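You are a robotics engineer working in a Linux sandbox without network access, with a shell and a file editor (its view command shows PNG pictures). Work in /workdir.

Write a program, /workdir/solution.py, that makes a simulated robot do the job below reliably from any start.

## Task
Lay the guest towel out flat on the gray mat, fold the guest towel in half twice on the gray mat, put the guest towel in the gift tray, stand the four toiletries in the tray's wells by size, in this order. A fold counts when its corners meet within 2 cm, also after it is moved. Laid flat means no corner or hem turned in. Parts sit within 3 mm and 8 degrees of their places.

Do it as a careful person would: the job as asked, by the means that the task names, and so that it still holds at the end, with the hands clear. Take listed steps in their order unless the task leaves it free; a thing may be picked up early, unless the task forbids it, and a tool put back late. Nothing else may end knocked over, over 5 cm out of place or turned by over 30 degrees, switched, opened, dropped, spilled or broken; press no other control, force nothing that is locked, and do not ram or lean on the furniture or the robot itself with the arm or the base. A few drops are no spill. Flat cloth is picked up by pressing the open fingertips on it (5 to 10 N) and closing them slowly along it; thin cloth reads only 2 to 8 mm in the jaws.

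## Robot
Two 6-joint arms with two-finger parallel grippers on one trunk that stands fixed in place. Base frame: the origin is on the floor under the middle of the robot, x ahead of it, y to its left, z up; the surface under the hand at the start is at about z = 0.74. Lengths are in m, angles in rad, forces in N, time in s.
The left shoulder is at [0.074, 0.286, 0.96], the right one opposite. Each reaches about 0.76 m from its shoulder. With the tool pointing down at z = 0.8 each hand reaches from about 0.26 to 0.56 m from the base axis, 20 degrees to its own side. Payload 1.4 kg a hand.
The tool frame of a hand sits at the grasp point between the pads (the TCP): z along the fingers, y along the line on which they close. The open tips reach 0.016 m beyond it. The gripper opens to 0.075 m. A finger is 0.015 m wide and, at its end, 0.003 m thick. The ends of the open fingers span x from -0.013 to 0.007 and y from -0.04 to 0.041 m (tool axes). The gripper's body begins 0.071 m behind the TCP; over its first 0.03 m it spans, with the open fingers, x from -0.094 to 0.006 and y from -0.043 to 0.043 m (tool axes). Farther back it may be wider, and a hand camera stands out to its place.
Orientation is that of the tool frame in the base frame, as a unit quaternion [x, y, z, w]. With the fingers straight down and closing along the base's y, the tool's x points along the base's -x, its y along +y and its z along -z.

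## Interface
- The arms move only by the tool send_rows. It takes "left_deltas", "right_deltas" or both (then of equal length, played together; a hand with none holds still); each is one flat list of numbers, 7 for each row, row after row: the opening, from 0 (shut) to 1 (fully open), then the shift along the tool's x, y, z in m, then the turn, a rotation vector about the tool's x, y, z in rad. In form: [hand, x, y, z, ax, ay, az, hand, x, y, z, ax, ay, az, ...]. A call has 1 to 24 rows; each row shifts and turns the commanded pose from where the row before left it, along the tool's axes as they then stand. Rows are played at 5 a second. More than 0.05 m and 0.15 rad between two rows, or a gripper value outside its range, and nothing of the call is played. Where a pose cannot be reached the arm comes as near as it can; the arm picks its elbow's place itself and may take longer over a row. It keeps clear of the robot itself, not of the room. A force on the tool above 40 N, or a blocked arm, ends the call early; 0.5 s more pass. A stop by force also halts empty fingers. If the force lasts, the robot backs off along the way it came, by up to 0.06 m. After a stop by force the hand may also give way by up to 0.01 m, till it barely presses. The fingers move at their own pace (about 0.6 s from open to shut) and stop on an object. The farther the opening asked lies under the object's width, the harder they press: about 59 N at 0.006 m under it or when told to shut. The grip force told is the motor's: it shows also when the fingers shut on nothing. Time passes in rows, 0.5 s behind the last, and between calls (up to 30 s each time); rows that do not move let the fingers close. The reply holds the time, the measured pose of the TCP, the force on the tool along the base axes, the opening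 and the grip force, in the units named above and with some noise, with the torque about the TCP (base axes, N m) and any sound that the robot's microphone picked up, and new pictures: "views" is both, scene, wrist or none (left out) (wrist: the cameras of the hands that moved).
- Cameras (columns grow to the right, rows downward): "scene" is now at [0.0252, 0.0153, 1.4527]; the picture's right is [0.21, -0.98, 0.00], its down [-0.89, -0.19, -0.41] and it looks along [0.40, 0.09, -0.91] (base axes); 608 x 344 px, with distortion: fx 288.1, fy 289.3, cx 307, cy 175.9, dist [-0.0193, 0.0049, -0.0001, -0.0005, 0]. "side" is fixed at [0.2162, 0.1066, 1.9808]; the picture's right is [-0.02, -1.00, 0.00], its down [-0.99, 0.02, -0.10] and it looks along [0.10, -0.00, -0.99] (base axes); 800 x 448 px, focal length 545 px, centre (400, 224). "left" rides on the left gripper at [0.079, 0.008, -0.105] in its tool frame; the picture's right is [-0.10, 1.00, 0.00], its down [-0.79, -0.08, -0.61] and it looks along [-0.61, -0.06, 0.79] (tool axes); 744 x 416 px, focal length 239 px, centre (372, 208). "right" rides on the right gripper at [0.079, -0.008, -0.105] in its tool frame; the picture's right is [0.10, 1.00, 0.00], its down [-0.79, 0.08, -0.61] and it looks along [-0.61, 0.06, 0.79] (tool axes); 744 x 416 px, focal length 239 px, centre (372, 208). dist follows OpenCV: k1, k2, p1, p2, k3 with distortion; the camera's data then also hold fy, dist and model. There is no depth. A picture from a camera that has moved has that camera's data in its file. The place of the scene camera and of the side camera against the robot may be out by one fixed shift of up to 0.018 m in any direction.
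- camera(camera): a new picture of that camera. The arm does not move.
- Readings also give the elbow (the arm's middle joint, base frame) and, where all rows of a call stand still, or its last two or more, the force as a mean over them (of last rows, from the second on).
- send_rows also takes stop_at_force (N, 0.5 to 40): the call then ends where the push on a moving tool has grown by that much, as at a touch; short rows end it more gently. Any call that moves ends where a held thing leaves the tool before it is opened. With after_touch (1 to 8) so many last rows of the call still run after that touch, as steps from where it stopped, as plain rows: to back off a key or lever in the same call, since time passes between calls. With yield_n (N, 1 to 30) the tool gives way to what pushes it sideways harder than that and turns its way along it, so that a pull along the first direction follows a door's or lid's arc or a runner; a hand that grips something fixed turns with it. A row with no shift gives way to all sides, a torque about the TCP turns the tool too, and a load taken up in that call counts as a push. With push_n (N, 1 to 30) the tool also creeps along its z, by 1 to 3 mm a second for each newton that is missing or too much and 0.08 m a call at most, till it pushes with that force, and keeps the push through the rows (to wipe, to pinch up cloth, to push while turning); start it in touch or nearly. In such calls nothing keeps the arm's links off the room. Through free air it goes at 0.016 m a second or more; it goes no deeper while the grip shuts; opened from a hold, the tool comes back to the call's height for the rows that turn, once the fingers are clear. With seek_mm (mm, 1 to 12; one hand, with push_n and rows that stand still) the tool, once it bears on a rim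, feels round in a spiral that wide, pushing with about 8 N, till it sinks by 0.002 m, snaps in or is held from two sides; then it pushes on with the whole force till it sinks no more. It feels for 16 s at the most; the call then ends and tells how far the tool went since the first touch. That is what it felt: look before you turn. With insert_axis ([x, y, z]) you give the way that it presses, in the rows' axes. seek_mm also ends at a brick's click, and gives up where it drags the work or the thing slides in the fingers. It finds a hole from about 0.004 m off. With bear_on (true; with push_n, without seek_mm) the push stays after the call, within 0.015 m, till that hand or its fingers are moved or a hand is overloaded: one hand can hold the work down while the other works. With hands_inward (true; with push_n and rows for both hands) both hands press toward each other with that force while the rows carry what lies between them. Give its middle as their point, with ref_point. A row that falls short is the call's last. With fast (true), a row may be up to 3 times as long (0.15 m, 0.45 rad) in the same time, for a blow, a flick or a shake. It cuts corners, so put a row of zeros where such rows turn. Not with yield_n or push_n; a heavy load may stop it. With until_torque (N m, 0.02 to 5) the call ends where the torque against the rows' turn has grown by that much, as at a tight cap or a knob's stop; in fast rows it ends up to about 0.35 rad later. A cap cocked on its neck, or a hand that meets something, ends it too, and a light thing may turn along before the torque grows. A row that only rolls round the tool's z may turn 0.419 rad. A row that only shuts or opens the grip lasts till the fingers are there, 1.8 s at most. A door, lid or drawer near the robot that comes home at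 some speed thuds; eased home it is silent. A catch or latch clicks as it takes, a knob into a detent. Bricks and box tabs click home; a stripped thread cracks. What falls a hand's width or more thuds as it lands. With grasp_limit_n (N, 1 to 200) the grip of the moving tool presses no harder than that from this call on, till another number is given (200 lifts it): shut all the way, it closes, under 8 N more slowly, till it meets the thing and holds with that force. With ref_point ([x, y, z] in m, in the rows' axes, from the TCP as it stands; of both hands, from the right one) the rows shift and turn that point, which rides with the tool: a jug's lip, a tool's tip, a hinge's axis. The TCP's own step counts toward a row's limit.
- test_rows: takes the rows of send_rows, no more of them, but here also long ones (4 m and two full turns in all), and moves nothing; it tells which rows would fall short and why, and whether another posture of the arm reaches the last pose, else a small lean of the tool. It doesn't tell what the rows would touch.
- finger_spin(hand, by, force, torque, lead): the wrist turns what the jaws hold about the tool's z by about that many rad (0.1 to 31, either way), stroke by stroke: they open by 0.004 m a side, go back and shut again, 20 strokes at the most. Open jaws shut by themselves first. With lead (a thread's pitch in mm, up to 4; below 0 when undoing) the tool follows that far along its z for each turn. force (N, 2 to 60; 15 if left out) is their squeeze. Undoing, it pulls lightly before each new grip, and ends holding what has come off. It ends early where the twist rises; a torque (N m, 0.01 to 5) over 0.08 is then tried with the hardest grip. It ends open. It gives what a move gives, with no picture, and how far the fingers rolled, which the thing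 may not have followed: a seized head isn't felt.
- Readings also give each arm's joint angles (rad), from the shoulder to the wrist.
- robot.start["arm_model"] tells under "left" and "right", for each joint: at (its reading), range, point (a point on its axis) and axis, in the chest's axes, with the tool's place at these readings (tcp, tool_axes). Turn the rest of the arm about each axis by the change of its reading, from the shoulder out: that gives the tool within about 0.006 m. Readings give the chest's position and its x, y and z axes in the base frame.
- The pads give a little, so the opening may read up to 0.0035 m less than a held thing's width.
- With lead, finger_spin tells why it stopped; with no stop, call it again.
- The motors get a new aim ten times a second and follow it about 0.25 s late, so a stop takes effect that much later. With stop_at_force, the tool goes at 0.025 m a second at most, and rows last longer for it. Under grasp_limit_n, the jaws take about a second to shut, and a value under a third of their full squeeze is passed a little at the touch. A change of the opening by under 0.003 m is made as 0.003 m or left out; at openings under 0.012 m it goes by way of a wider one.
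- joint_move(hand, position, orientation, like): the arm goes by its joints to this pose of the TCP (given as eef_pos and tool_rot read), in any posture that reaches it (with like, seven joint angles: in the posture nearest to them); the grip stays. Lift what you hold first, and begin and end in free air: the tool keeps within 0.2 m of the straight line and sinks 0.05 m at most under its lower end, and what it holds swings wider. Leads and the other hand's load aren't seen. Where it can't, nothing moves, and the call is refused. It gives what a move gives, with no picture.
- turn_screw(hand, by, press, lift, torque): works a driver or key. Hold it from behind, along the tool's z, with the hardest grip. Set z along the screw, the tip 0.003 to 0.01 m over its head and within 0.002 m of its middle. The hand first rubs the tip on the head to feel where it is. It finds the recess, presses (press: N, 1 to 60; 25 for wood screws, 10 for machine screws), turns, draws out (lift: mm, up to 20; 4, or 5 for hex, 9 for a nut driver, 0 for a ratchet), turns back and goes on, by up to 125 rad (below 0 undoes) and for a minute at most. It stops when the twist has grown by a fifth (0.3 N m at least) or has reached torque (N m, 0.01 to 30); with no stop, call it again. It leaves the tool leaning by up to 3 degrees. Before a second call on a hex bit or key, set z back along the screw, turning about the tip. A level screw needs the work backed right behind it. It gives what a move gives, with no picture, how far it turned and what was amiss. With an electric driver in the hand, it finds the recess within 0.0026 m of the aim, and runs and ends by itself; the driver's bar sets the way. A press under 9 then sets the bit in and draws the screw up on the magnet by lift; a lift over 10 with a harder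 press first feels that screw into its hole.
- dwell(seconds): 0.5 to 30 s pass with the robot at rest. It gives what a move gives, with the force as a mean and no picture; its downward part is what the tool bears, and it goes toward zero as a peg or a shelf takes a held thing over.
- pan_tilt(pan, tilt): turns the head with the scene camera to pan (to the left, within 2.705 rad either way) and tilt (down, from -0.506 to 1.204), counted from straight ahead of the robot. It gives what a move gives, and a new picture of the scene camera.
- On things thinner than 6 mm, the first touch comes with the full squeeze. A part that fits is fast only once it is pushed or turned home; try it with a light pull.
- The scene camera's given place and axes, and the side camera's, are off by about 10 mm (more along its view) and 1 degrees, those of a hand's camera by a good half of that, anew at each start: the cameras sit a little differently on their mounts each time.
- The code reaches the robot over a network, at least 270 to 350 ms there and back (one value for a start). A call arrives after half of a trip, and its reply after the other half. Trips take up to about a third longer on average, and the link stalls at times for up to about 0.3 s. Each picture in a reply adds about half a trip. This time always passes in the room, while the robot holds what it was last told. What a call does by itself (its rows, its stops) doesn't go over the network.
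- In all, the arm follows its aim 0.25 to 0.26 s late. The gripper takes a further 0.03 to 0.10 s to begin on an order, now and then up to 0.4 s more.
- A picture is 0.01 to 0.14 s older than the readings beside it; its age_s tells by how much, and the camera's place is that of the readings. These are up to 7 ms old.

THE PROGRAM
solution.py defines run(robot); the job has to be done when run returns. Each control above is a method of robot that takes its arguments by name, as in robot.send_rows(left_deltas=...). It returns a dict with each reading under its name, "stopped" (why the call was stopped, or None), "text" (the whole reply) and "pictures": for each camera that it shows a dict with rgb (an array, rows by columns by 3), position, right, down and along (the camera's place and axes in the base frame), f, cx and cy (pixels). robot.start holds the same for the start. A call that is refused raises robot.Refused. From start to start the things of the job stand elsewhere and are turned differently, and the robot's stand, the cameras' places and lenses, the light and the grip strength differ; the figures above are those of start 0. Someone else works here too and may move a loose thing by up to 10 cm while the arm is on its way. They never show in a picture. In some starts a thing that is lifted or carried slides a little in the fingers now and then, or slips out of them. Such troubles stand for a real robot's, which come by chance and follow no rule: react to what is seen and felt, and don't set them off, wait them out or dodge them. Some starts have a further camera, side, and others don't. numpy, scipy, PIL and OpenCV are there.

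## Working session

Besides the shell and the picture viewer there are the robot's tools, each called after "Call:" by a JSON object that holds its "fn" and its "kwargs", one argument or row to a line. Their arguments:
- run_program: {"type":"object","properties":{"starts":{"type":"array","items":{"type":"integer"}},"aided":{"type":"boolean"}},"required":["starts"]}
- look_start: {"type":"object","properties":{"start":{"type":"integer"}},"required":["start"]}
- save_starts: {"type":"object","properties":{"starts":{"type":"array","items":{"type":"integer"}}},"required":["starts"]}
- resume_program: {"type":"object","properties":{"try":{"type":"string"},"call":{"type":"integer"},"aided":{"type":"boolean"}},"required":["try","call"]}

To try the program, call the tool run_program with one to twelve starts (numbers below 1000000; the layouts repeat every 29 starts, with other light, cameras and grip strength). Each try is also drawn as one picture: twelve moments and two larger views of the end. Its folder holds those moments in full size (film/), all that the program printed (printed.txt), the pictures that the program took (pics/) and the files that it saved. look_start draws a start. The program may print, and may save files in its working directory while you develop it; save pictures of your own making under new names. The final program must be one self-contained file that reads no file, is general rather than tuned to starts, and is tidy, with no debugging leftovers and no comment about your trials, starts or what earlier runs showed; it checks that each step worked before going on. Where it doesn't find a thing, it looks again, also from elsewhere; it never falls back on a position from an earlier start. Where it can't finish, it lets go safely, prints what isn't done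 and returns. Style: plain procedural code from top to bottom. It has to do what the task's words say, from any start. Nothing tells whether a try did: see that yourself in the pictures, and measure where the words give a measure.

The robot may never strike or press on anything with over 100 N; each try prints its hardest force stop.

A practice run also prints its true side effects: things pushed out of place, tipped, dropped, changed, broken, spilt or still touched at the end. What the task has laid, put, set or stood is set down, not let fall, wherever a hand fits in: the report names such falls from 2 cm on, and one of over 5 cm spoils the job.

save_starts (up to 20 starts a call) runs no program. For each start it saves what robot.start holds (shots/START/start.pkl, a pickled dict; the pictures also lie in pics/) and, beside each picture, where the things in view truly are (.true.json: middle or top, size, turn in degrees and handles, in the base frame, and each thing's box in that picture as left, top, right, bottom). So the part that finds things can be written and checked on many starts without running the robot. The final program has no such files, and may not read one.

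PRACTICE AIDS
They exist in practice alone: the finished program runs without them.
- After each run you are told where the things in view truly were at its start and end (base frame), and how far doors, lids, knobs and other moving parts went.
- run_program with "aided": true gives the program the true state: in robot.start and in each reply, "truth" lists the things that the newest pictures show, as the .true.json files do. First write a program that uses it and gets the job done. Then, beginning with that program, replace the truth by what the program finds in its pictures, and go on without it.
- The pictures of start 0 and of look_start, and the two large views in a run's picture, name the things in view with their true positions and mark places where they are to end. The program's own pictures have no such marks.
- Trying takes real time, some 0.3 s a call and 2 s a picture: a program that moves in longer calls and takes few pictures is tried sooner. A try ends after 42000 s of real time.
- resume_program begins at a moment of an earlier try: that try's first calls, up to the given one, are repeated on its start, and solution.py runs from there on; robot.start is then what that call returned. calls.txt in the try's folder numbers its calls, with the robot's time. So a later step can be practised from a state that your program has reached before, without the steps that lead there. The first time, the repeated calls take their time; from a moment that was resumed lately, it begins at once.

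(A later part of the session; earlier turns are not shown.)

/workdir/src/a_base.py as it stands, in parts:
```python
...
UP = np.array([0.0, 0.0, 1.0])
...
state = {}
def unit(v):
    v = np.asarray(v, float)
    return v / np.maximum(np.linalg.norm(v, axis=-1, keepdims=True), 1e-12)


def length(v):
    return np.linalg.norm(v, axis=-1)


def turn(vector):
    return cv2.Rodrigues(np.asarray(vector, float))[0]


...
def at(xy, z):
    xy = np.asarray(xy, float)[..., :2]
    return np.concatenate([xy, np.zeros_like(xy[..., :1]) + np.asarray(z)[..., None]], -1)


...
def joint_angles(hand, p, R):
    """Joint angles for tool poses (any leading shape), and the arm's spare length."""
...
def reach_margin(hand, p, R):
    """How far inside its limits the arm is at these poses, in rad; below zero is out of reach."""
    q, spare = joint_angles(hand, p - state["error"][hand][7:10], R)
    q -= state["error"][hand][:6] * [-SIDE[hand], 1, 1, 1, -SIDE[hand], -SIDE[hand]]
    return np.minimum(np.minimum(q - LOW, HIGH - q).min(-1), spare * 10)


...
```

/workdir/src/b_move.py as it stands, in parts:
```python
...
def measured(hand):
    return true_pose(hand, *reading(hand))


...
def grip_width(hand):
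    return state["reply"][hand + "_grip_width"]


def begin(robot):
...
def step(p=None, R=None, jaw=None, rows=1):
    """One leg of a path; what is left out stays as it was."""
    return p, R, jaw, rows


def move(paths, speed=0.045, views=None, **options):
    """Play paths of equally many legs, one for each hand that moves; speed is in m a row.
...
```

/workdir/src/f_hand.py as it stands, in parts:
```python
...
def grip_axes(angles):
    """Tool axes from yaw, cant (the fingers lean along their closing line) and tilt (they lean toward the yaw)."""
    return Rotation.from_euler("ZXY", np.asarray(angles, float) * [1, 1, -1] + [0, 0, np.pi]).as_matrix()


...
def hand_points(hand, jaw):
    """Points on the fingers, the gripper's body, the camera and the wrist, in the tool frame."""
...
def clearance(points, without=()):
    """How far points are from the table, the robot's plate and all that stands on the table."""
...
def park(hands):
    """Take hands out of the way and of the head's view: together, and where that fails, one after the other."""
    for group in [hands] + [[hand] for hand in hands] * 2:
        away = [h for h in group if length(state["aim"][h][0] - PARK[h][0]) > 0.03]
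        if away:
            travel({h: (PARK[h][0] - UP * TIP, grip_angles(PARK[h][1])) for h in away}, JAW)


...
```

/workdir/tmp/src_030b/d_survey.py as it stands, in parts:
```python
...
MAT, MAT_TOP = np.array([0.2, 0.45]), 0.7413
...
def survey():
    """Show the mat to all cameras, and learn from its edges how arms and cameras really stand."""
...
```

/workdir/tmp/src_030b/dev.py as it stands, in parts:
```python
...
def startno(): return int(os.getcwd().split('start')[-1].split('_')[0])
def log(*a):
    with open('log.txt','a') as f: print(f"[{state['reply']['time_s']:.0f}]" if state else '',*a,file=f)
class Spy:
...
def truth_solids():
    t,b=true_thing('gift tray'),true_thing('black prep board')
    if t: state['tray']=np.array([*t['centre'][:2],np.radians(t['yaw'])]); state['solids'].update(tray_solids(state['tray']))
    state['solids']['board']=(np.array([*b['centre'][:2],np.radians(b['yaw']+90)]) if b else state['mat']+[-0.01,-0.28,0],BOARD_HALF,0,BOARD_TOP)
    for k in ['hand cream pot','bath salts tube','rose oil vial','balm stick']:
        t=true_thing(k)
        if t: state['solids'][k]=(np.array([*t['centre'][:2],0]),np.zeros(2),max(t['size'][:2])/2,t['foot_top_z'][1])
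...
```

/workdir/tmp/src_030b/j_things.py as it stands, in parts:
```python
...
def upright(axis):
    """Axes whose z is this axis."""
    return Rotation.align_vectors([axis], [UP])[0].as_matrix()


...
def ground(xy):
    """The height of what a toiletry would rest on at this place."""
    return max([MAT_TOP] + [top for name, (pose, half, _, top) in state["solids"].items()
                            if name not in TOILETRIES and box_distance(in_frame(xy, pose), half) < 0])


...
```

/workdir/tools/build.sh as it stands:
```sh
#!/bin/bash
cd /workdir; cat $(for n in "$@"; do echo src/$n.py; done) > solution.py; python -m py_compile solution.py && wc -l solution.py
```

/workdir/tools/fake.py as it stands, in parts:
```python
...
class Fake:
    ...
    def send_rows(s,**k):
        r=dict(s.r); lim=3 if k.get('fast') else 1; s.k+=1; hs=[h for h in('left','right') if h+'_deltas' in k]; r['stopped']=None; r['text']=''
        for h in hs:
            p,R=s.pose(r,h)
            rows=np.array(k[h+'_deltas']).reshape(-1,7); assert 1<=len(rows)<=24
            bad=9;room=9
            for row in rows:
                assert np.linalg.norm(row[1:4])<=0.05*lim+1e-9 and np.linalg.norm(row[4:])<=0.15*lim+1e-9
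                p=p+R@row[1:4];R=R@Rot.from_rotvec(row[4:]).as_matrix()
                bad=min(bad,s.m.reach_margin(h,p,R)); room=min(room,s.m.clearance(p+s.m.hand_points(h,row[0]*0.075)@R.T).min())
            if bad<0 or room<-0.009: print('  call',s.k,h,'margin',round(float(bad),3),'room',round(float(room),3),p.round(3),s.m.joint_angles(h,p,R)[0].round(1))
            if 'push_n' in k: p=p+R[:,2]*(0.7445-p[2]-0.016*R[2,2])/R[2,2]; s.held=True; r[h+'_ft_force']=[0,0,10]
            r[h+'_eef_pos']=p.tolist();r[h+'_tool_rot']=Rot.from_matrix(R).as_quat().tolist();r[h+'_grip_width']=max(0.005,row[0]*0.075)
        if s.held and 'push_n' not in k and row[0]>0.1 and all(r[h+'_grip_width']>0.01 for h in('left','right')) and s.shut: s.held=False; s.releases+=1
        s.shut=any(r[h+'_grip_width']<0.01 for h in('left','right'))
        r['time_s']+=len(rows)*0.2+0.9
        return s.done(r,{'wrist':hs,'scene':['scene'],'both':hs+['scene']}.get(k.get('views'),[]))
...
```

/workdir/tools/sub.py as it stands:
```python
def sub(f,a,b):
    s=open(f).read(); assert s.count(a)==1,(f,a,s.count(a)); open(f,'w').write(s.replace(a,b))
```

View /workdir/tmp/a.png

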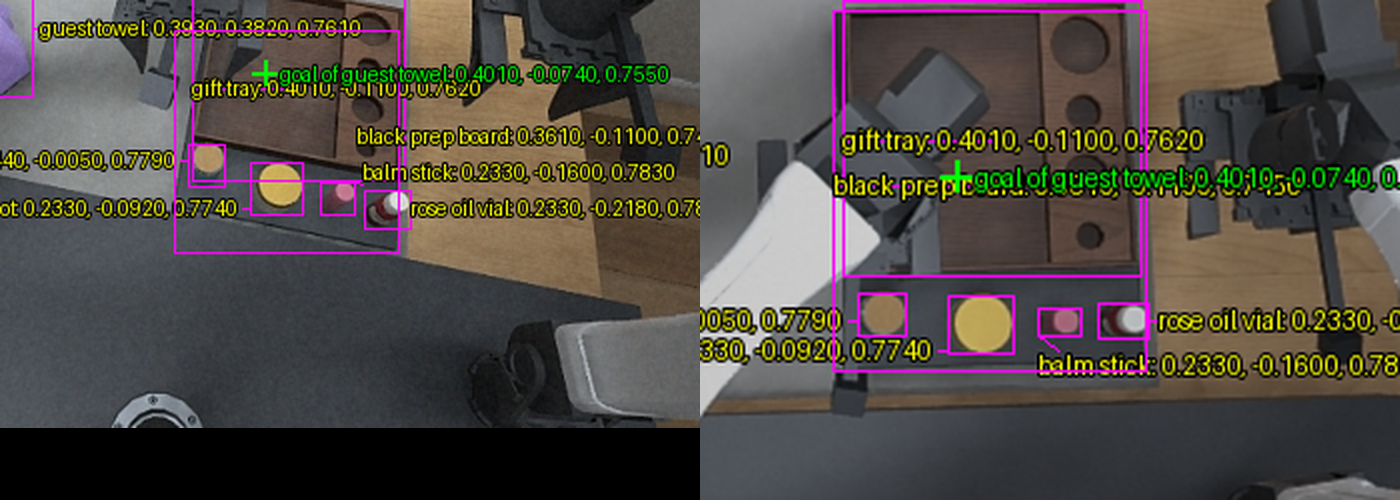

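```bash
cd /workdir && cat > src/x18.py <<'EOF'

DEV_VIEWS,DEV_SCENE,DEV_BOTH=None,None,None
V=dict(limit=6000)
def fake(): return 'fake' in os.getcwd()
DIRS=[(dx,np.cos(e),np.sin(e)) for e in (0.15,0.3,0.45,0.6) for dx in (0.0,-0.2,-0.45,-0.9)]
def run(robot):
    robot=Spy(robot); begin(robot); v=startno()//29%12; log('survey',survey()); truth_solids(); park(['right'])
    y0=state['mat'][1]-0.02; rng=np.random.default_rng(v)
    def touch(R,spot,jaw,tag):
        P=hand_points('left',jaw)@R.T; low=P[P[:,2].argmin()]; p=at(spot,MAT_TOP+0.012)-low
        move({'left':[step(state['aim']['left'][0]*[1,1,0]+UP*0.9),step(p*[1,1,0]+UP*0.9,R,jaw),step(p+UP*0.03),step(p,rows=3),step(rows=2)]})
        down=(-state['aim']['left'][1][2]).tolist()
        for _ in range(2): move({'left':[step(rows=14)]},push_n=5.0,insert_axis=down)
        p,R=measured('left'); log('TOUCH',tag,(-R[2]).round(4).tolist(),round(p[2]-MAT_TOP,4),round(grip_width('left'),4),state['reply']['left_ft_force'],p.round(3))
    touch(grip_axes([0,0,0]),np.array([0.33,y0]),0.0,'ref')
    for k in range(4):
        d=unit(DIRS[(4*v+k+v//4)%16]); jaw=(0.0,0.04,0.075)[v//4]; opts=[]
        for s in (1,-1):
            base=upright(-d*[1,s,1]).T
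            for yaw in np.arange(36)*np.pi/18:
                for x in (0.26,0.3,0.34):
                    R=turn(UP*yaw)@base; P=hand_points('left',jaw)@R.T; low=P[P[:,2].argmin()]; p=at([x,y0],MAT_TOP)-low
                    m=min(reach_margin('left',p+UP*z,R) for z in (-0.02,0.1)); Q=p+P
                    room=min(clearance(Q+UP*0.012).min()-0.011,0)-np.maximum(0.16-length(Q[Q[:,2]<0.8,:2]-state['mat'][:2]-[0.02,0.19]),0).max()
                    opts.append((-min(m,0.4)-30*room+0.1*abs(joint_angles('left',p,R)[0][5]),R,np.array([x,y0])))
        c,R,spot=min(opts,key=lambda o:o[0]); log('opt',c,R@d)
        if c<0.3: touch(R,spot,jaw,k)
    move({'left':[step(state['aim']['left'][0]+UP*0.08)]})
EOF
sed -n 24,28p src/j_things.py; tools/build.sh a_base b_move c_see d_survey e_tray f_hand g_towel h_cloth i_fold j_things k_wells dev x18 && PAT="opt|TOUCH" python3 tools/fake.py 2784 2842 2929 | cut -c1-150
```

```text
def upright(axis):
    """Axes whose z is this axis."""
    return Rotation.align_vectors([axis], [UP])[0].as_matrix()


2505 solution.py
  call 12 left margin 0.325 room -0.043 [0.763 0.217 0.747] [ 0.2  1.6  1.  -0.8  2.1  1.7]
  call 13 left margin -0.57 room -0.004 [0.373 0.172 0.818] [ 0.9  1.   1.9  1.2  2.9 -1.9]
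  call 15 left margin 0.186 room -0.061 [0.672 0.548 0.747] [-0.3  1.5  1.3 -1.   2.2  1.9]
  call 16 left margin -1.079 room -0.023 [0.343 0.282 0.897] [ 0.7  0.6  2.1  0.9  3.  -0. ]
  call 19 left margin -0.921 room -0.08 [0.694 0.804 0.747] [-0.5  1.9  0.2 -0.4  2.  -1.9]
  call 20 left margin -0.798 room -0.04 [0.324 0.248 0.853] [0.9 0.9 2.1 0.9 3.  0.1]
  call 23 left margin -3.857 room -0.098 [0.972 0.959 0.746] [-0.6  1.8  0.2 -0.4  1.8 -2.3]
  call 24 left margin -3.764 room -0.058 [0.971 0.959 0.826] [-0.6  1.7  0.2 -0.3  1.8 -2.3]
2784 ok sim 82 calls 24 real 3
[24] TOUCH ref [-0.0, -0.0, 1.0] 0.0215 0.005 [0, 0, 10] [0.338 0.171 0.763]
[24] opt 0.2270712830685026 [-0. -0. -1.]
[39] TOUCH 0 [0.0037, 0.9877, 0.156] 0.0034 0.005 [0, 0, 10] [0.76  0.218 0.745]
[39] opt 0.11452486052929856 [-0. -0. -1.]
[51] TOUCH 1 [-0.1892, 0.9703, 0.151] 0.0045 0.005 [0, 0, 10] [0.671 0.549 0.746]
[51] opt -0.1272202249409793 [ 0.7424 -0.2384  0.6261]
[67] TOUCH 2 [-0.4162, -0.8978, 0.1442] 0.0015 0.005 [0, 0, 10] [0.693 0.804 0.743]
[67] opt -0.11820195799970594 [ 0.813  -0.5767  0.0803]
[81] TOUCH 3 [-0.6727, -0.7301, 0.12] -0.0026 0.005 [0, 0, 10] [0.97  0.96  0.739]
  call 11 left margin 0.444 room -0.018 [0.187 0.105 0.751] [ 0.3  0.8  2.3  0.4  0.5 -0.4]
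  call 12 left margin 0.444 room -0.018 [0.223 0.129 0.795] [ 0.2  0.8  2.1  0.8  0.5 -0.4]
  call 14 left margin 0.409 room -0.035 [0.18  0.047 0.751] [ 0.5  0.8  2.4 -0.2  0.4  0.3]
  call 15 left margin 0.394 room -0.032 [0.244 0.107 0.815] [ 0.2  0.8  2.1  0.7  0.5 -0. ]
  call 17 left margin 0.474 room -0.055 [ 0.185 -0.028  0.751] [ 0.7  1.   2.3 -0.8  0.5  1.1]
  call 18 left margin 0.323 room -0.028 [0.233 0.096 0.836] [0.2 0.8 2.1 0.8 0.4 0.2]
  call 20 left margin 0.114 room -0.077 [ 0.125 -0.134  0.75 ] [ 1.1  1.2  2.2 -1.2  0.7  1.9]
  call 21 left margin 0.114 room -0.05 [ 0.125 -0.134  0.83 ] [ 1.1  0.8  2.3 -1.1  0.7  1.9]
2842 ok sim 71 calls 21 real 3
[24] TOUCH ref [-0.0, -0.0, 1.0] 0.0215 0.005 [0, 0, 10] [0.338 0.171 0.763]
[24] opt -0.0642053880938659 [-0.  0. -1.]
[37] TOUCH 0 [-0.0001, 0.9008, 0.4343] 0.0129 0.005 [0, 0, 10] [0.187 0.106 0.754]
[37] opt -0.3329427092829116 [-0. -0. -1.]
[47] TOUCH 1 [-0.1971, 0.8832, 0.4256] 0.013 0.005 [0, 0, 10] [0.18  0.048 0.754]
[47] opt -0.3987341976333508 [ 0.  0. -1.]
[59] TOUCH 2 [-0.4122, 0.8204, 0.3962] 0.0124 0.005 [0, 0, 10] [ 0.184 -0.027  0.754]
[59] opt -0.3279265835513905 [ 0.  0. -1.]
[69] TOUCH 3 [-0.6716, 0.6664, 0.3238] 0.0108 0.005 [0, 0, 10] [ 0.125 -0.132  0.752]Traceback (most recent call last):
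  File "/workdir/tools/fake.py", line 73, in <module>
    f=Fake(n,m); m.run(f); print(n,'ok sim',round(f.r['time_s']),'calls',f.k,'real',round(time.time()-t0)); sys.stdout.flush(); os.system('grep -E "${PAT:-MISS}" log.txt | grep -v TOWEL | grep -v "^  #" | head -20')
                 ~~~~~^^^
  File "/workdir/solution.py", line 2504, in run
    if c<0.3: touch(R,spot,jaw,k)
              ~~~~~^^^^^^^^^^^^^^
  File "/workdir/solution.py", line 2488, in touch
    move({'left':[step(state['aim']['left'][0]*[1,1,0]+UP*0.9),step(p*[1,1,0]+UP*0.9,R,jaw),step(p+UP*0.03),step(p,rows=3),step(rows=2)]})
    ~~~~^^^^^^^^^^^^^^^^^^^^^^^^^^^^^^^^^^^^^^^^^^^^^^^^^^^^^^^^^^^^^^^^^^^^^^^^^^^^^^^^^^^^^^^^^^^^^^^^^^^^^^^^^^^^^^^^^^^^^^^^^^^^^^^^^^
  File "/workdir/solution.py", line 220, in move
    reply = state["reply"] = state["robot"].send_rows(**call)
                             ~~~~~~~~~~~~~~~~~~~~~~~~^^^^^^^^
  File "/workdir/solution.py", line 2423, in call
    r=fn(**kw); s.n+=1
  File "/workdir/tools/fake.py", line 69, in send_rows
    return s.done(r,{'wrist':hs,'scene':['scene'],'both':hs+['scene']}.get(k.get('views'),[]))
           ~~~~~~^^^^^^^^^^^^^^^^^^^^^^^^^^^^^^^^^^^^^^^^^^^^^^^^^^^^^^^^^^^^^^^^^^^^^^^^^^^^^
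  File "/workdir/tools/fake.py", line 47, in done
    if x['name']=='guest towel': x['own_corners']=np.c_[s.towel()[0],np.full(4,0.743)].tolist(); x['lies_open']=1.0 if s.releases==2 else 0.4
                                                        ~~~~~~~^^
  File "/workdir/tools/fake.py", line 19, in towel
    if k==0: P=f([[0.06,0.15],[0.06,-0.18],[0.3,-0.06],[0.31,0.15]]); return P[[3,0,1,2]],P
               ~^^^^^^^^^^^^^^^^^^^^^^^^^^^^^^^^^^^^^^^^^^^^^^^^^^^^
  File "/workdir/tools/fake.py", line 16, in <lambda>
    k=s.releases-1; m=s.m; f=lambda P:m.from_frame(np.array(P),m.state['place'])
                                                               ~~~~~~~^^^^^^^^^
KeyError: 'place'
```

```bash
cd /workdir && python3 - <<'EOF'
import sys; sys.path.insert(0,'/workdir/tools')
from sub import sub
sub('tools/fake.py',"p=p+R[:,2]*(0.7445-p[2]-0.016*R[2,2])/R[2,2];","A=R@np.array(k.get('insert_axis',[0,0,1.])); p=p+A*(s.m.ground(p[:2])+0.0032-p[2]-0.016*R[2,2])/A[2];")
sub('src/x18.py',"[step(state['aim']['left'][0]*[1,1,0]+UP*0.9),step(p*[1,1,0]+UP*0.9,R,jaw),","[step(state['aim']['left'][0]*[1,1,0]+UP*0.93),step([0.36,y0,0.93],grip_axes([-0.4,0,0])),step(p*[1,1,0]+UP*0.91,R,jaw),")
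sub('src/x18.py',"y0=state['mat'][1]-0.02;","state['place']=state['mat']; y0=state['mat'][1]-0.02;")
sub('src/x18.py',"step(rows=2)]})\n        down","step(rows=2)]},0.06)\n        down")
EOF
tools/build.sh a_base b_move c_see d_survey e_tray f_hand g_towel h_cloth i_fold j_things k_wells dev x18 && PAT="xxx" python3 tools/fake.py 2784 2820 2851 2887 2900 2942 2980 3010 3016 3052 3083 3119 | cut -c1-150
```

```text
2505 solution.py
  call 11 left margin -0.067 room -0.043 [0.44  0.099 0.747] [ 0.8  1.2  2.3 -1.6  2.7  1.9]
  call 12 left margin -0.908 room 0.002 [0.373 0.172 0.838] [ 0.9  0.9  1.9  1.3  2.9 -1.9]
  call 15 left margin 0.171 room -0.061 [0.373 0.172 0.747] [ 0.9  1.3  1.8  1.1  2.9 -1.9]
  call 16 left margin -0.91 room -0.016 [0.327 0.269 0.836] [0.8 0.9 2.  1.  2.9 0.4]
  call 19 left margin 0.169 room -0.08 [0.327 0.269 0.747] [0.8 1.2 1.9 0.9 2.9 0.4]
  call 20 left margin 0.124 room -0.034 [0.324 0.248 0.853] [0.9 0.9 2.1 0.9 3.  0.1]
  call 22 left margin 0.124 room -0.098 [0.324 0.248 0.746] [0.9 1.3 1.9 0.7 3.  0.1]
  call 23 left margin 0.124 room -0.058 [0.324 0.248 0.826] [0.9 1.  2.1 0.9 3.  0.1]
2784 ok sim 78 calls 23 real 3
  call 11 left margin 0.089 room -0.03 [0.433 0.084 0.749] [ 0.8  1.1  2.4 -1.4  2.5  2. ]
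  call 14 left margin 0.417 room -0.049 [0.225 0.138 0.749] [ 0.1  1.1  1.9  0.9  0.5 -0.7]
  call 17 left margin 0.299 room -0.067 [0.295 0.278 0.749] [0.8 1.1 2.1 0.5 2.8 0.2]
  call 20 left margin 0.286 room -0.088 [0.191 0.109 0.748] [ 0.2  1.2  2.1  0.7  0.3 -0.1]
  call 21 left margin 0.286 room -0.048 [0.191 0.109 0.828] [ 0.2  0.9  2.2  0.9  0.3 -0.1]
2820 ok sim 74 calls 21 real 3
  call 11 left margin 0.534 room -0.016 [0.212 0.149 0.751] [ 0.2  0.9  2.1  0.7  0.6 -0.7]
  call 14 left margin 0.485 room -0.035 [0.222 0.129 0.751] [ 0.2  0.9  2.1  0.6  0.5 -0.4]
  call 17 left margin 0.416 room -0.055 [0.243 0.107 0.751] [0.2 1.  2.1 0.5 0.5 0. ]
  call 20 left margin 0.349 room -0.077 [0.232 0.096 0.75 ] [0.2 1.1 2.  0.5 0.4 0.2]
  call 21 left margin 0.349 room -0.037 [0.232 0.096 0.83 ] [0.2 0.8 2.1 0.7 0.4 0.2]
2851 ok sim 72 calls 21 real 4
  call 14 left margin 0.597 room -0.02 [0.215 0.092 0.753] [ 0.4  0.8  2.1  0.5  0.6 -0.2]
  call 17 left margin 0.587 room -0.041 [0.225 0.081 0.753] [ 0.4  1.   1.9  0.7  0.6 -0.1]
  call 20 left margin 0.477 room -0.067 [0.303 0.216 0.751] [ 1.   1.   2.   0.6  2.6 -0.2]
  call 21 left margin 0.477 room -0.027 [0.303 0.216 0.831] [ 1.   0.8  2.1  0.8  2.6 -0.2]
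2887 ok sim 72 calls 21 real 3
  call 9 left margin -0.908 room 0.009 [0.373 0.172 0.818] [ 0.9  1.   1.9  1.2  2.9 -1.9]
  call 11 left margin 0.171 room -0.061 [0.373 0.172 0.747] [ 0.9  1.3  1.8  1.1  2.9 -1.9]
  call 12 left margin -0.91 room -0.016 [0.398 0.191 0.908] [ 0.8  0.8  1.9  1.4  2.9 -1.7]
  call 15 left margin 0.206 room -0.08 [0.398 0.191 0.747] [ 0.8  1.3  1.7  1.1  2.9 -1.7]
  call 16 left margin -0.42 room -0.034 [0.324 0.248 0.853] [0.9 0.9 2.1 0.9 3.  0.1]
  call 19 left margin 0.124 room -0.098 [0.324 0.248 0.746] [0.9 1.3 1.9 0.7 3.  0.1]
  call 20 left margin 0.096 room -0.052 [0.433 0.084 0.788] [ 0.8  0.9  2.5 -1.3  2.5  2. ]
  call 23 left margin 0.09 room -0.03 [0.433 0.084 0.749] [ 0.8  1.1  2.4 -1.4  2.5  2. ]
2900 ok sim 81 calls 24 real 3
  call 9 left margin -0.268 room 0.01 [0.289 0.105 0.807] [0.1 0.9 2.  1.2 0.5 1.9]
  call 11 left margin 0.128 room -0.048 [0.289 0.105 0.749] [0.1 1.1 1.9 1.  0.5 1.9]
  call 12 left margin -0.3 room 0.009 [0.254 0.154 0.826] [-0.   0.9  2.1  1.   0.4 -0.4]
  call 14 left margin 0.345 room -0.068 [0.254 0.154 0.749] [-0.   1.1  2.   0.8  0.4 -0.4]
  call 17 left margin 0.295 room -0.088 [0.303 0.311 0.748] [0.7 1.2 2.  0.8 2.8 0.1]
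  call 18 left margin 0.295 room -0.028 [0.336 0.236 0.776] [ 0.8  0.7  2.4 -0.1  2.7 -0.2]
  call 20 left margin 0.42 room -0.015 [0.336 0.236 0.751] [ 0.8  0.8  2.4 -0.2  2.7 -0.2]
2942 ok sim 74 calls 21 real 3
  call 11 left margin 0.426 room -0.034 [0.222 0.08  0.751] [ 0.4  0.9  2.2  0.3  0.5 -0.1]
  call 14 left margin 0.431 room -0.054 [0.233 0.076 0.751] [ 0.4  1.   1.9  0.6  0.5 -0.1]
  call 17 left margin 0.356 room -0.077 [0.22 0.06 0.75] [0.4 1.1 1.9 0.7 0.4 0.2]
  call 18 left margin 0.24 room -0.017 [0.335 0.138 0.777] [0.9 0.9 1.8 0.8 2.5 0.4]
  call 20 left margin 0.597 room -0.012 [0.335 0.138 0.753] [0.9 0.9 1.8 0.8 2.5 0.4]
2980 ok sim 72 calls 21 real 3
  call 11 left margin 0.696 room -0.021 [0.215 0.192 0.753] [ 0.1  0.9  2.1  0.8  0.8 -0.6]
  call 14 left margin 0.566 room -0.042 [0.245 0.145 0.753] [ 0.1  0.9  2.1  0.5  0.6 -0. ]
  call 17 left margin 0.509 room -0.067 [0.267 0.326 0.751] [ 0.6  1.   2.2  0.5  2.6 -0.1]
  call 18 left margin -0.412 room -0.008 [0.378 0.251 0.8  ] [ 0.7  1.1  1.9  1.4  2.8 -1.9]
  call 21 left margin 0.115 room -0.043 [0.378 0.251 0.747] [ 0.7  1.3  1.8  1.3  2.8 -1.9]
3010 ok sim 74 calls 22 real 3
  call 9 left margin -0.39 room 0.009 [0.398 0.191 0.836] [ 0.8  1.   1.9  1.2  2.9 -1.7]
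  call 11 left margin 0.206 room -0.08 [0.398 0.191 0.747] [ 0.8  1.3  1.7  1.1  2.9 -1.7]
  call 12 left margin -0.42 room -0.034 [0.324 0.248 0.853] [0.9 0.9 2.1 0.9 3.  0.1]
  call 15 left margin 0.124 room -0.098 [0.324 0.248 0.746] [0.9 1.3 1.9 0.7 3.  0.1]
  call 16 left margin 0.124 room -0.052 [0.334 0.185 0.794] [0.9 1.  1.8 1.  2.8 0.6]
  call 18 left margin 0.331 room -0.035 [0.334 0.185 0.749] [0.9 1.1 1.8 0.9 2.8 0.6]
  call 21 left margin 0.416 room -0.049 [0.225 0.138 0.749] [ 0.1  1.1  1.9  0.9  0.5 -0.7]
3016 ok sim 76 calls 22 real 3
  call 11 left margin 0.251 room -0.068 [0.254 0.104 0.749] [0.2 1.  2.1 0.3 0.3 0.1]
  call 14 left margin 0.208 room -0.088 [0.243 0.098 0.748] [0.2 1.1 2.1 0.4 0.2 0.3]
  call 15 left margin 0.208 room -0.043 [0.342 0.191 0.793] [0.9 0.7 2.2 0.3 2.7 0. ]
  call 17 left margin 0.415 room -0.031 [0.342 0.19  0.751] [0.9 0.9 2.2 0.2 2.7 0. ]
  call 20 left margin 0.484 room -0.035 [0.223 0.129 0.751] [ 0.2  0.9  2.1  0.6  0.5 -0.4]
3052 ok sim 72 calls 21 real 3
  call 11 left margin 0.416 room -0.055 [0.243 0.107 0.751] [0.2 1.  2.1 0.5 0.5 0. ]
  call 14 left margin 0.349 room -0.077 [0.232 0.096 0.75 ] [0.2 1.1 2.  0.5 0.4 0.2]
  call 15 left margin 0.278 room -0.018 [0.346 0.194 0.79 ] [ 0.8  0.6  2.2  0.2  2.5 -0.1]
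  call 17 left margin 0.561 room -0.026 [0.346 0.194 0.754] [ 0.8  0.8  2.2  0.1  2.5 -0.1]
  call 20 left margin 0.57 room -0.029 [0.312 0.188 0.753] [0.9 0.8 2.1 0.5 2.5 0.1]
3083 ok sim 72 calls 21 real 3
  call 11 left margin 0.587 room -0.041 [0.225 0.081 0.753] [ 0.4  1.   1.9  0.7  0.6 -0.1]
  call 14 left margin 0.477 room -0.067 [0.303 0.216 0.751] [ 1.   1.   2.   0.6  2.6 -0.2]
  call 17 left margin 0.187 room -0.047 [0.338 0.209 0.747] [0.9 1.2 1.7 1.  2.9 0.9]
  call 20 left margin 0.17 room -0.061 [0.323 0.23  0.747] [0.9 1.2 1.9 0.9 2.9 0.6]
  call 21 left margin 0.17 room -0.021 [0.323 0.23  0.827] [0.9 0.9 2.  1.  2.9 0.6]
3119 ok sim 73 calls 21 real 3
```

```bash
cd /workdir && sed -i "s/+0.1\*abs(joint_angles('left',p,R)\[0\]\[5\])/+0.3*abs(joint_angles('left',p,R)[0][5])/" src/x18.py && tools/build.sh a_base b_move c_see d_survey e_tray f_hand g_towel h_cloth i_fold j_things k_wells dev x18
```

```text
2505 solution.py
```

Call:
{"fn": "run_program", "kwargs": {
  "starts": [2784,2820,2851,2887,2900,2942,2980,3010,3016,3052,3083,3119],
  "aided": true
}}

```text
start 2784: the program ran to its end; ended at 54 s after 17 calls; force stops 0; side effects: none; picture: runs/031_start2784/film.png
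truly, at the start (base frame, m): guest towel middle [0.393, 0.382, 0.761], its own corners [[0.353, 0.488, 0.743], [0.325, 0.331, 0.743], [0.294, 0.279, 0.743], [0.407, 0.476, 0.787]], 31% lying open; gray mat top [0.371, 0.19, 0.74], turned -90.0 degrees; gift tray top [0.401, -0.074, 0.755], turned -90.0 degrees; gift tray middle [0.401, -0.11, 0.762], turned -90.0 degrees; hand cream pot middle [0.233, -0.092, 0.774], turned -90.0 degrees; rose oil vial middle [0.233, -0.218, 0.785], turned -90.0 degrees; bath salts tube middle [0.244, -0.005, 0.779], turned 74.0 degrees; balm stick middle [0.233, -0.16, 0.783], turned -90.0 degrees; black prep board middle [0.361, -0.11, 0.745], turned -90.0 degrees
truly, at the end (base frame, m): guest towel middle [0.393, 0.382, 0.761], its own corners [[0.353, 0.488, 0.743], [0.325, 0.331, 0.743], [0.294, 0.279, 0.743], [0.407, 0.476, 0.787]], 31% lying open; gray mat top [0.371, 0.19, 0.74], turned -90.0 degrees; gift tray top [0.401, -0.074, 0.755], turned -90.0 degrees; gift tray middle [0.401, -0.11, 0.762], turned -90.0 degrees; hand cream pot middle [0.233, -0.092, 0.774], turned -90.0 degrees; rose oil vial middle [0.233, -0.218, 0.785], turned -90.0 degrees; bath salts tube middle [0.244, -0.005, 0.779], turned 74.0 degrees; balm stick middle [0.233, -0.16, 0.783], turned -90.0 degrees; black prep board middle [0.361, -0.11, 0.745], turned -90.0 degrees

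start 2820: the program ran to its end; ended at 79 s after 37 calls; force stops 0; side effects: none; picture: runs/031_start2820/film.png
truly, at the start (base frame, m): guest towel middle [0.393, 0.382, 0.761], its own corners [[0.353, 0.488, 0.743], [0.325, 0.331, 0.743], [0.294, 0.279, 0.743], [0.407, 0.476, 0.787]], 31% lying open; gray mat top [0.371, 0.19, 0.74], turned -90.0 degrees; gift tray top [0.401, -0.074, 0.755], turned -90.0 degrees; gift tray middle [0.401, -0.11, 0.762], turned -90.0 degrees; hand cream pot middle [0.233, -0.092, 0.774], turned -90.0 degrees; rose oil vial middle [0.233, -0.218, 0.785], turned -90.0 degrees; bath salts tube middle [0.233, -0.012, 0.779], turned -90.0 degrees; balm stick middle [0.233, -0.16, 0.783], turned -90.0 degrees; black prep board middle [0.361, -0.11, 0.745], turned -90.0 degrees
truly, at the end (base frame, m): guest towel middle [0.393, 0.382, 0.761], its own corners [[0.353, 0.488, 0.743], [0.325, 0.331, 0.743], [0.294, 0.279, 0.743], [0.407, 0.476, 0.787]], 31% lying open; gray mat top [0.371, 0.19, 0.74], turned -90.0 degrees; gift tray top [0.401, -0.074, 0.755], turned -90.0 degrees; gift tray middle [0.401, -0.11, 0.762], turned -90.0 degrees; hand cream pot middle [0.233, -0.092, 0.774], turned -90.0 degrees; rose oil vial middle [0.233, -0.218, 0.785], turned -90.0 degrees; bath salts tube middle [0.233, -0.012, 0.779], turned -90.0 degrees; balm stick middle [0.233, -0.16, 0.783], turned -90.0 degrees; black prep board middle [0.361, -0.11, 0.745], turned -90.0 degrees

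start 2851: the program ran to its end; ended at 77 s after 23 calls; force stops 0; side effects: none; picture: runs/031_start2851/film.png
truly, at the start (base frame, m): guest towel middle [0.393, 0.382, 0.761], its own corners [[0.353, 0.488, 0.743], [0.325, 0.331, 0.743], [0.294, 0.279, 0.743], [0.407, 0.476, 0.787]], 31% lying open; gray mat top [0.371, 0.19, 0.74], turned -90.0 degrees; gift tray top [0.401, -0.074, 0.755], turned -90.0 degrees; gift tray middle [0.401, -0.11, 0.762], turned -90.0 degrees; hand cream pot middle [0.233, -0.092, 0.774], turned -90.0 degrees; rose oil vial middle [0.233, -0.218, 0.785], turned -90.0 degrees; bath salts tube middle [0.233, -0.012, 0.779], turned -90.0 degrees; balm stick middle [0.249, -0.165, 0.783], turned -114.0 degrees; black prep board middle [0.361, -0.11, 0.745], turned -90.0 degrees
truly, at the end (base frame, m): guest towel middle [0.393, 0.382, 0.761], its own corners [[0.353, 0.488, 0.743], [0.325, 0.331, 0.743], [0.294, 0.279, 0.743], [0.407, 0.476, 0.787]], 31% lying open; gray mat top [0.371, 0.19, 0.74], turned -90.0 degrees; gift tray top [0.401, -0.074, 0.755], turned -90.0 degrees; gift tray middle [0.401, -0.11, 0.762], turned -90.0 degrees; hand cream pot middle [0.233, -0.092, 0.774], turned -90.0 degrees; rose oil vial middle [0.233, -0.218, 0.785], turned -90.0 degrees; bath salts tube middle [0.233, -0.012, 0.779], turned -90.0 degrees; balm stick middle [0.249, -0.165, 0.783], turned -114.0 degrees; black prep board middle [0.361, -0.11, 0.745], turned -90.0 degrees

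start 2887: the program ran to its end; ended at 77 s after 23 calls; force stops 0; side effects: none; picture: runs/031_start2887/film.png
truly, at the start (base frame, m): guest towel middle [0.443, 0.332, 0.761], its own corners [[0.403, 0.438, 0.743], [0.375, 0.281, 0.743], [0.344, 0.229, 0.743], [0.457, 0.426, 0.787]], 31% lying open; gray mat top [0.421, 0.14, 0.74], turned -90.0 degrees; gift tray top [0.526, -0.1, 0.755], turned -178.0 degrees; gift tray middle [0.49, -0.101, 0.762], turned -178.0 degrees; hand cream pot middle [0.279, -0.139, 0.774], turned -88.0 degrees; rose oil vial middle [0.337, -0.276, 0.785], turned -114.0 degrees; bath salts tube middle [0.276, -0.059, 0.779], turned -88.0 degrees; balm stick middle [0.391, -0.261, 0.783], turned -110.0 degrees; black prep board middle [0.407, -0.153, 0.745], turned -88.0 degrees
truly, at the end (base frame, m): guest towel middle [0.443, 0.332, 0.761], its own corners [[0.403, 0.438, 0.743], [0.375, 0.281, 0.743], [0.344, 0.229, 0.743], [0.457, 0.426, 0.787]], 31% lying open; gray mat top [0.421, 0.14, 0.74], turned -90.0 degrees; gift tray top [0.526, -0.1, 0.755], turned -178.0 degrees; gift tray middle [0.49, -0.101, 0.762], turned -178.0 degrees; hand cream pot middle [0.279, -0.139, 0.774], turned -88.0 degrees; rose oil vial middle [0.337, -0.276, 0.785], turned -114.0 degrees; bath salts tube middle [0.276, -0.059, 0.779], turned -88.0 degrees; balm stick middle [0.391, -0.261, 0.783], turned -110.0 degrees; black prep board middle [0.407, -0.153, 0.745], turned -88.0 degrees

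start 2900: the program ran to its end; ended at 41 s after 14 calls; force stops 0; side effects: none; picture: runs/031_start2900/film.png
truly, at the start (base frame, m): guest towel middle [0.393, 0.382, 0.761], its own corners [[0.353, 0.488, 0.743], [0.325, 0.331, 0.743], [0.294, 0.279, 0.743], [0.407, 0.476, 0.787]], 31% lying open; gray mat top [0.371, 0.19, 0.74], turned -90.0 degrees; gift tray top [0.401, -0.074, 0.755], turned -90.0 degrees; gift tray middle [0.401, -0.11, 0.762], turned -90.0 degrees; hand cream pot middle [0.233, -0.092, 0.774], turned -90.0 degrees; rose oil vial middle [0.233, -0.218, 0.785], turned -90.0 degrees; bath salts tube middle [0.244, -0.005, 0.779], turned 74.0 degrees; balm stick middle [0.233, -0.16, 0.783], turned -90.0 degrees; black prep board middle [0.361, -0.11, 0.745], turned -90.0 degrees
truly, at the end (base frame, m): guest towel middle [0.393, 0.382, 0.761], its own corners [[0.353, 0.488, 0.743], [0.325, 0.331, 0.743], [0.294, 0.279, 0.743], [0.407, 0.476, 0.787]], 31% lying open; gray mat top [0.371, 0.19, 0.74], turned -90.0 degrees; gift tray top [0.401, -0.074, 0.755], turned -90.0 degrees; gift tray middle [0.401, -0.11, 0.762], turned -90.0 degrees; hand cream pot middle [0.233, -0.092, 0.774], turned -90.0 degrees; rose oil vial middle [0.233, -0.218, 0.785], turned -90.0 degrees; bath salts tube middle [0.244, -0.005, 0.779], turned 74.0 degrees; balm stick middle [0.233, -0.16, 0.783], turned -90.0 degrees; black prep board middle [0.361, -0.11, 0.745], turned -90.0 degrees

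start 2942: the program ran to its end; ended at 65 s after 20 calls; force stops 0; side effects: none; picture: runs/031_start2942/film.png
truly, at the start (base frame, m): guest towel middle [0.393, 0.432, 0.761], its own corners [[0.353, 0.538, 0.743], [0.325, 0.381, 0.743], [0.294, 0.329, 0.743], [0.407, 0.526, 0.787]], 31% lying open; gray mat top [0.371, 0.24, 0.74], turned -90.0 degrees; gift tray top [0.401, -0.024, 0.755], turned -90.0 degrees; gift tray middle [0.401, -0.06, 0.762], turned -90.0 degrees; hand cream pot middle [0.233, -0.042, 0.774], turned -90.0 degrees; rose oil vial middle [0.241, -0.23, 0.754], turned -1.0 degrees; bath salts tube middle [0.233, 0.038, 0.779], turned -90.0 degrees; balm stick middle [0.243, -0.102, 0.783], turned 125.0 degrees; black prep board middle [0.361, -0.06, 0.745], turned -90.0 degrees
truly, at the end (base frame, m): guest towel middle [0.393, 0.432, 0.761], its own corners [[0.353, 0.538, 0.743], [0.325, 0.381, 0.743], [0.294, 0.329, 0.743], [0.407, 0.526, 0.787]], 31% lying open; gray mat top [0.371, 0.24, 0.74], turned -90.0 degrees; gift tray top [0.401, -0.024, 0.755], turned -90.0 degrees; gift tray middle [0.401, -0.06, 0.762], turned -90.0 degrees; hand cream pot middle [0.233, -0.042, 0.774], turned -90.0 degrees; rose oil vial middle [0.241, -0.23, 0.754], turned -1.0 degrees; bath salts tube middle [0.233, 0.038, 0.779], turned -90.0 degrees; balm stick middle [0.243, -0.102, 0.783], turned 125.0 degrees; black prep board middle [0.361, -0.06, 0.745], turned -90.0 degrees

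start 2980: the program ran to its end; ended at 78 s after 23 calls; force stops 0; side effects: none; picture: runs/031_start2980/film.png
truly, at the start (base frame, m): guest towel middle [0.443, 0.332, 0.761], its own corners [[0.403, 0.438, 0.743], [0.375, 0.281, 0.743], [0.344, 0.229, 0.743], [0.457, 0.426, 0.787]], 31% lying open; gray mat top [0.421, 0.14, 0.74], turned -90.0 degrees; gift tray top [0.531, -0.049, 0.755], turned -90.0 degrees; gift tray middle [0.531, -0.085, 0.762], turned -90.0 degrees; hand cream pot middle [0.29, -0.138, 0.774], turned -89.0 degrees; rose oil vial middle [0.292, -0.264, 0.785], turned -89.0 degrees; bath salts tube middle [0.292, -0.035, 0.779], turned 78.0 degrees; balm stick middle [0.291, -0.206, 0.783], turned -89.0 degrees; black prep board middle [0.418, -0.154, 0.745], turned -89.0 degrees
truly, at the end (base frame, m): guest towel middle [0.443, 0.332, 0.761], its own corners [[0.403, 0.438, 0.743], [0.375, 0.281, 0.743], [0.344, 0.229, 0.743], [0.457, 0.426, 0.787]], 31% lying open; gray mat top [0.421, 0.14, 0.74], turned -90.0 degrees; gift tray top [0.531, -0.049, 0.755], turned -90.0 degrees; gift tray middle [0.531, -0.085, 0.762], turned -90.0 degrees; hand cream pot middle [0.29, -0.138, 0.774], turned -89.0 degrees; rose oil vial middle [0.292, -0.264, 0.785], turned -89.0 degrees; bath salts tube middle [0.292, -0.035, 0.779], turned 77.0 degrees; balm stick middle [0.291, -0.206, 0.783], turned -89.0 degrees; black prep board middle [0.418, -0.154, 0.745], turned -89.0 degrees

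start 3010: the program ran to its end; ended at 64 s after 20 calls; force stops 0; side effects: none; picture: runs/031_start3010/film.png
truly, at the start (base frame, m): guest towel middle [0.393, 0.432, 0.761], its own corners [[0.353, 0.538, 0.743], [0.325, 0.381, 0.743], [0.294, 0.329, 0.743], [0.407, 0.526, 0.787]], 31% lying open; gray mat top [0.371, 0.24, 0.74], turned -90.0 degrees; gift tray top [0.401, -0.024, 0.755], turned -90.0 degrees; gift tray middle [0.401, -0.06, 0.762], turned -90.0 degrees; hand cream pot middle [0.233, -0.042, 0.774], turned -90.0 degrees; rose oil vial middle [0.233, -0.168, 0.785], turned -90.0 degrees; bath salts tube middle [0.233, 0.038, 0.779], turned -90.0 degrees; balm stick middle [0.247, -0.125, 0.783], turned -118.0 degrees; black prep board middle [0.361, -0.06, 0.745], turned -90.0 degrees
truly, at the end (base frame, m): guest towel middle [0.393, 0.432, 0.761], its own corners [[0.353, 0.538, 0.743], [0.325, 0.381, 0.743], [0.294, 0.329, 0.743], [0.407, 0.526, 0.787]], 31% lying open; gift tray top [0.401, -0.024, 0.755], turned -90.0 degrees; gift tray middle [0.401, -0.06, 0.762], turned -90.0 degrees; hand cream pot middle [0.233, -0.042, 0.774], turned -90.0 degrees; rose oil vial middle [0.233, -0.168, 0.785], turned -90.0 degrees; bath salts tube middle [0.233, 0.038, 0.779], turned -90.0 degrees; balm stick middle [0.247, -0.125, 0.783], turned -118.0 degrees; black prep board middle [0.361, -0.06, 0.745], turned -90.0 degrees

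start 3016: the program ran to its end; ended at 67 s after 21 calls; force stops 0; side effects: none; picture: runs/031_start3016/film.png
truly, at the start (base frame, m): guest towel middle [0.393, 0.382, 0.761], its own corners [[0.353, 0.488, 0.743], [0.325, 0.332, 0.743], [0.294, 0.279, 0.743], [0.407, 0.476, 0.787]], 31% lying open; gray mat top [0.371, 0.19, 0.74], turned -90.0 degrees; gift tray top [0.401, -0.074, 0.755], turned -90.0 degrees; gift tray middle [0.401, -0.11, 0.762], turned -90.0 degrees; hand cream pot middle [0.233, -0.092, 0.774], turned -90.0 degrees; rose oil vial middle [0.233, -0.218, 0.785], turned -90.0 degrees; bath salts tube middle [0.244, -0.005, 0.779], turned 74.0 degrees; balm stick middle [0.233, -0.16, 0.783], turned -90.0 degrees; black prep board middle [0.361, -0.11, 0.745], turned -90.0 degrees
truly, at the end (base frame, m): guest towel middle [0.393, 0.382, 0.761], its own corners [[0.353, 0.488, 0.743], [0.325, 0.332, 0.743], [0.294, 0.279, 0.743], [0.407, 0.476, 0.787]], 31% lying open; gift tray top [0.401, -0.074, 0.755], turned -90.0 degrees; gift tray middle [0.401, -0.11, 0.762], turned -90.0 degrees; hand cream pot middle [0.233, -0.092, 0.774], turned -90.0 degrees; rose oil vial middle [0.233, -0.218, 0.785], turned -90.0 degrees; bath salts tube middle [0.24, -0.009, 0.779], turned 73.0 degrees; balm stick middle [0.233, -0.16, 0.783], turned -90.0 degrees; black prep board middle [0.361, -0.11, 0.745], turned -90.0 degrees

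start 3052: the program ran to its end; ended at 78 s after 23 calls; force stops 0; side effects: none; picture: runs/031_start3052/film.png
truly, at the start (base frame, m): guest towel middle [0.393, 0.382, 0.761], its own corners [[0.353, 0.488, 0.743], [0.325, 0.331, 0.743], [0.294, 0.279, 0.743], [0.407, 0.476, 0.787]], 31% lying open; gray mat top [0.371, 0.19, 0.74], turned -90.0 degrees; gift tray top [0.401, -0.074, 0.755], turned -90.0 degrees; gift tray middle [0.401, -0.11, 0.762], turned -90.0 degrees; hand cream pot middle [0.233, -0.092, 0.774], turned -90.0 degrees; rose oil vial middle [0.233, -0.218, 0.785], turned -90.0 degrees; bath salts tube middle [0.233, -0.012, 0.779], turned -90.0 degrees; balm stick middle [0.233, -0.16, 0.783], turned -90.0 degrees; black prep board middle [0.361, -0.11, 0.745], turned -90.0 degrees
truly, at the end (base frame, m): guest towel middle [0.393, 0.382, 0.761], its own corners [[0.353, 0.488, 0.743], [0.325, 0.331, 0.743], [0.294, 0.279, 0.743], [0.407, 0.476, 0.787]], 31% lying open; gift tray top [0.401, -0.074, 0.755], turned -90.0 degrees; gift tray middle [0.401, -0.11, 0.762], turned -90.0 degrees; hand cream pot middle [0.233, -0.092, 0.774], turned -90.0 degrees; rose oil vial middle [0.233, -0.218, 0.785], turned -90.0 degrees; bath salts tube middle [0.233, -0.012, 0.779], turned -90.0 degrees; balm stick middle [0.233, -0.16, 0.783], turned -90.0 degrees; black prep board middle [0.361, -0.11, 0.745], turned -90.0 degrees

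start 3083: the program ran to its end; ended at 78 s after 23 calls; force stops 0; side effects: none; picture: runs/031_start3083/film.png
truly, at the start (base frame, m): guest towel middle [0.393, 0.382, 0.761], its own corners [[0.353, 0.488, 0.743], [0.325, 0.331, 0.743], [0.294, 0.279, 0.743], [0.407, 0.476, 0.787]], 31% lying open; gray mat top [0.371, 0.19, 0.74], turned -90.0 degrees; gift tray top [0.401, -0.074, 0.755], turned -90.0 degrees; gift tray middle [0.401, -0.11, 0.762], turned -90.0 degrees; hand cream pot middle [0.233, -0.092, 0.774], turned -90.0 degrees; rose oil vial middle [0.233, -0.218, 0.785], turned -90.0 degrees; bath salts tube middle [0.233, -0.012, 0.779], turned -90.0 degrees; balm stick middle [0.249, -0.165, 0.783], turned -114.0 degrees; black prep board middle [0.361, -0.11, 0.745], turned -90.0 degrees
truly, at the end (base frame, m): guest towel middle [0.393, 0.382, 0.761], its own corners [[0.353, 0.488, 0.743], [0.325, 0.331, 0.743], [0.294, 0.279, 0.743], [0.407, 0.476, 0.787]], 31% lying open; gray mat top [0.371, 0.19, 0.74], turned -90.0 degrees; gift tray top [0.401, -0.074, 0.755], turned -90.0 degrees; gift tray middle [0.401, -0.11, 0.762], turned -90.0 degrees; hand cream pot middle [0.233, -0.092, 0.774], turned -90.0 degrees; rose oil vial middle [0.233, -0.218, 0.785], turned -90.0 degrees; bath salts tube middle [0.233, -0.012, 0.779], turned -90.0 degrees; balm stick middle [0.249, -0.165, 0.783], turned -114.0 degrees; black prep board middle [0.361, -0.11, 0.745], turned -90.0 degrees

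start 3119: the program ran to its end; ended at 65 s after 20 calls; force stops 0; side effects: none; picture: runs/031_start3119/film.png
truly, at the start (base frame, m): guest towel middle [0.443, 0.332, 0.761], its own corners [[0.403, 0.438, 0.743], [0.375, 0.281, 0.743], [0.344, 0.229, 0.743], [0.457, 0.426, 0.787]], 31% lying open; gray mat top [0.421, 0.14, 0.74], turned -90.0 degrees; gift tray top [0.526, -0.1, 0.755], turned -178.0 degrees; gift tray middle [0.49, -0.101, 0.762], turned -178.0 degrees; hand cream pot middle [0.279, -0.139, 0.774], turned -88.0 degrees; rose oil vial middle [0.337, -0.276, 0.785], turned -114.0 degrees; bath salts tube middle [0.276, -0.059, 0.779], turned -88.0 degrees; balm stick middle [0.391, -0.261, 0.783], turned -110.0 degrees; black prep board middle [0.407, -0.153, 0.745], turned -88.0 degrees
truly, at the end (base frame, m): guest towel middle [0.443, 0.332, 0.761], its own corners [[0.403, 0.438, 0.743], [0.375, 0.281, 0.743], [0.344, 0.229, 0.743], [0.457, 0.426, 0.787]], 31% lying open; gray mat top [0.421, 0.14, 0.74], turned -90.0 degrees; gift tray top [0.526, -0.1, 0.755], turned -178.0 degrees; gift tray middle [0.49, -0.101, 0.762], turned -178.0 degrees; hand cream pot middle [0.279, -0.139, 0.774], turned -88.0 degrees; rose oil vial middle [0.337, -0.276, 0.785], turned -114.0 degrees; bath salts tube middle [0.276, -0.059, 0.779], turned -88.0 degrees; balm stick middle [0.391, -0.261, 0.783], turned -110.0 degrees; black prep board middle [0.407, -0.153, 0.745], turned -88.0 degrees
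```

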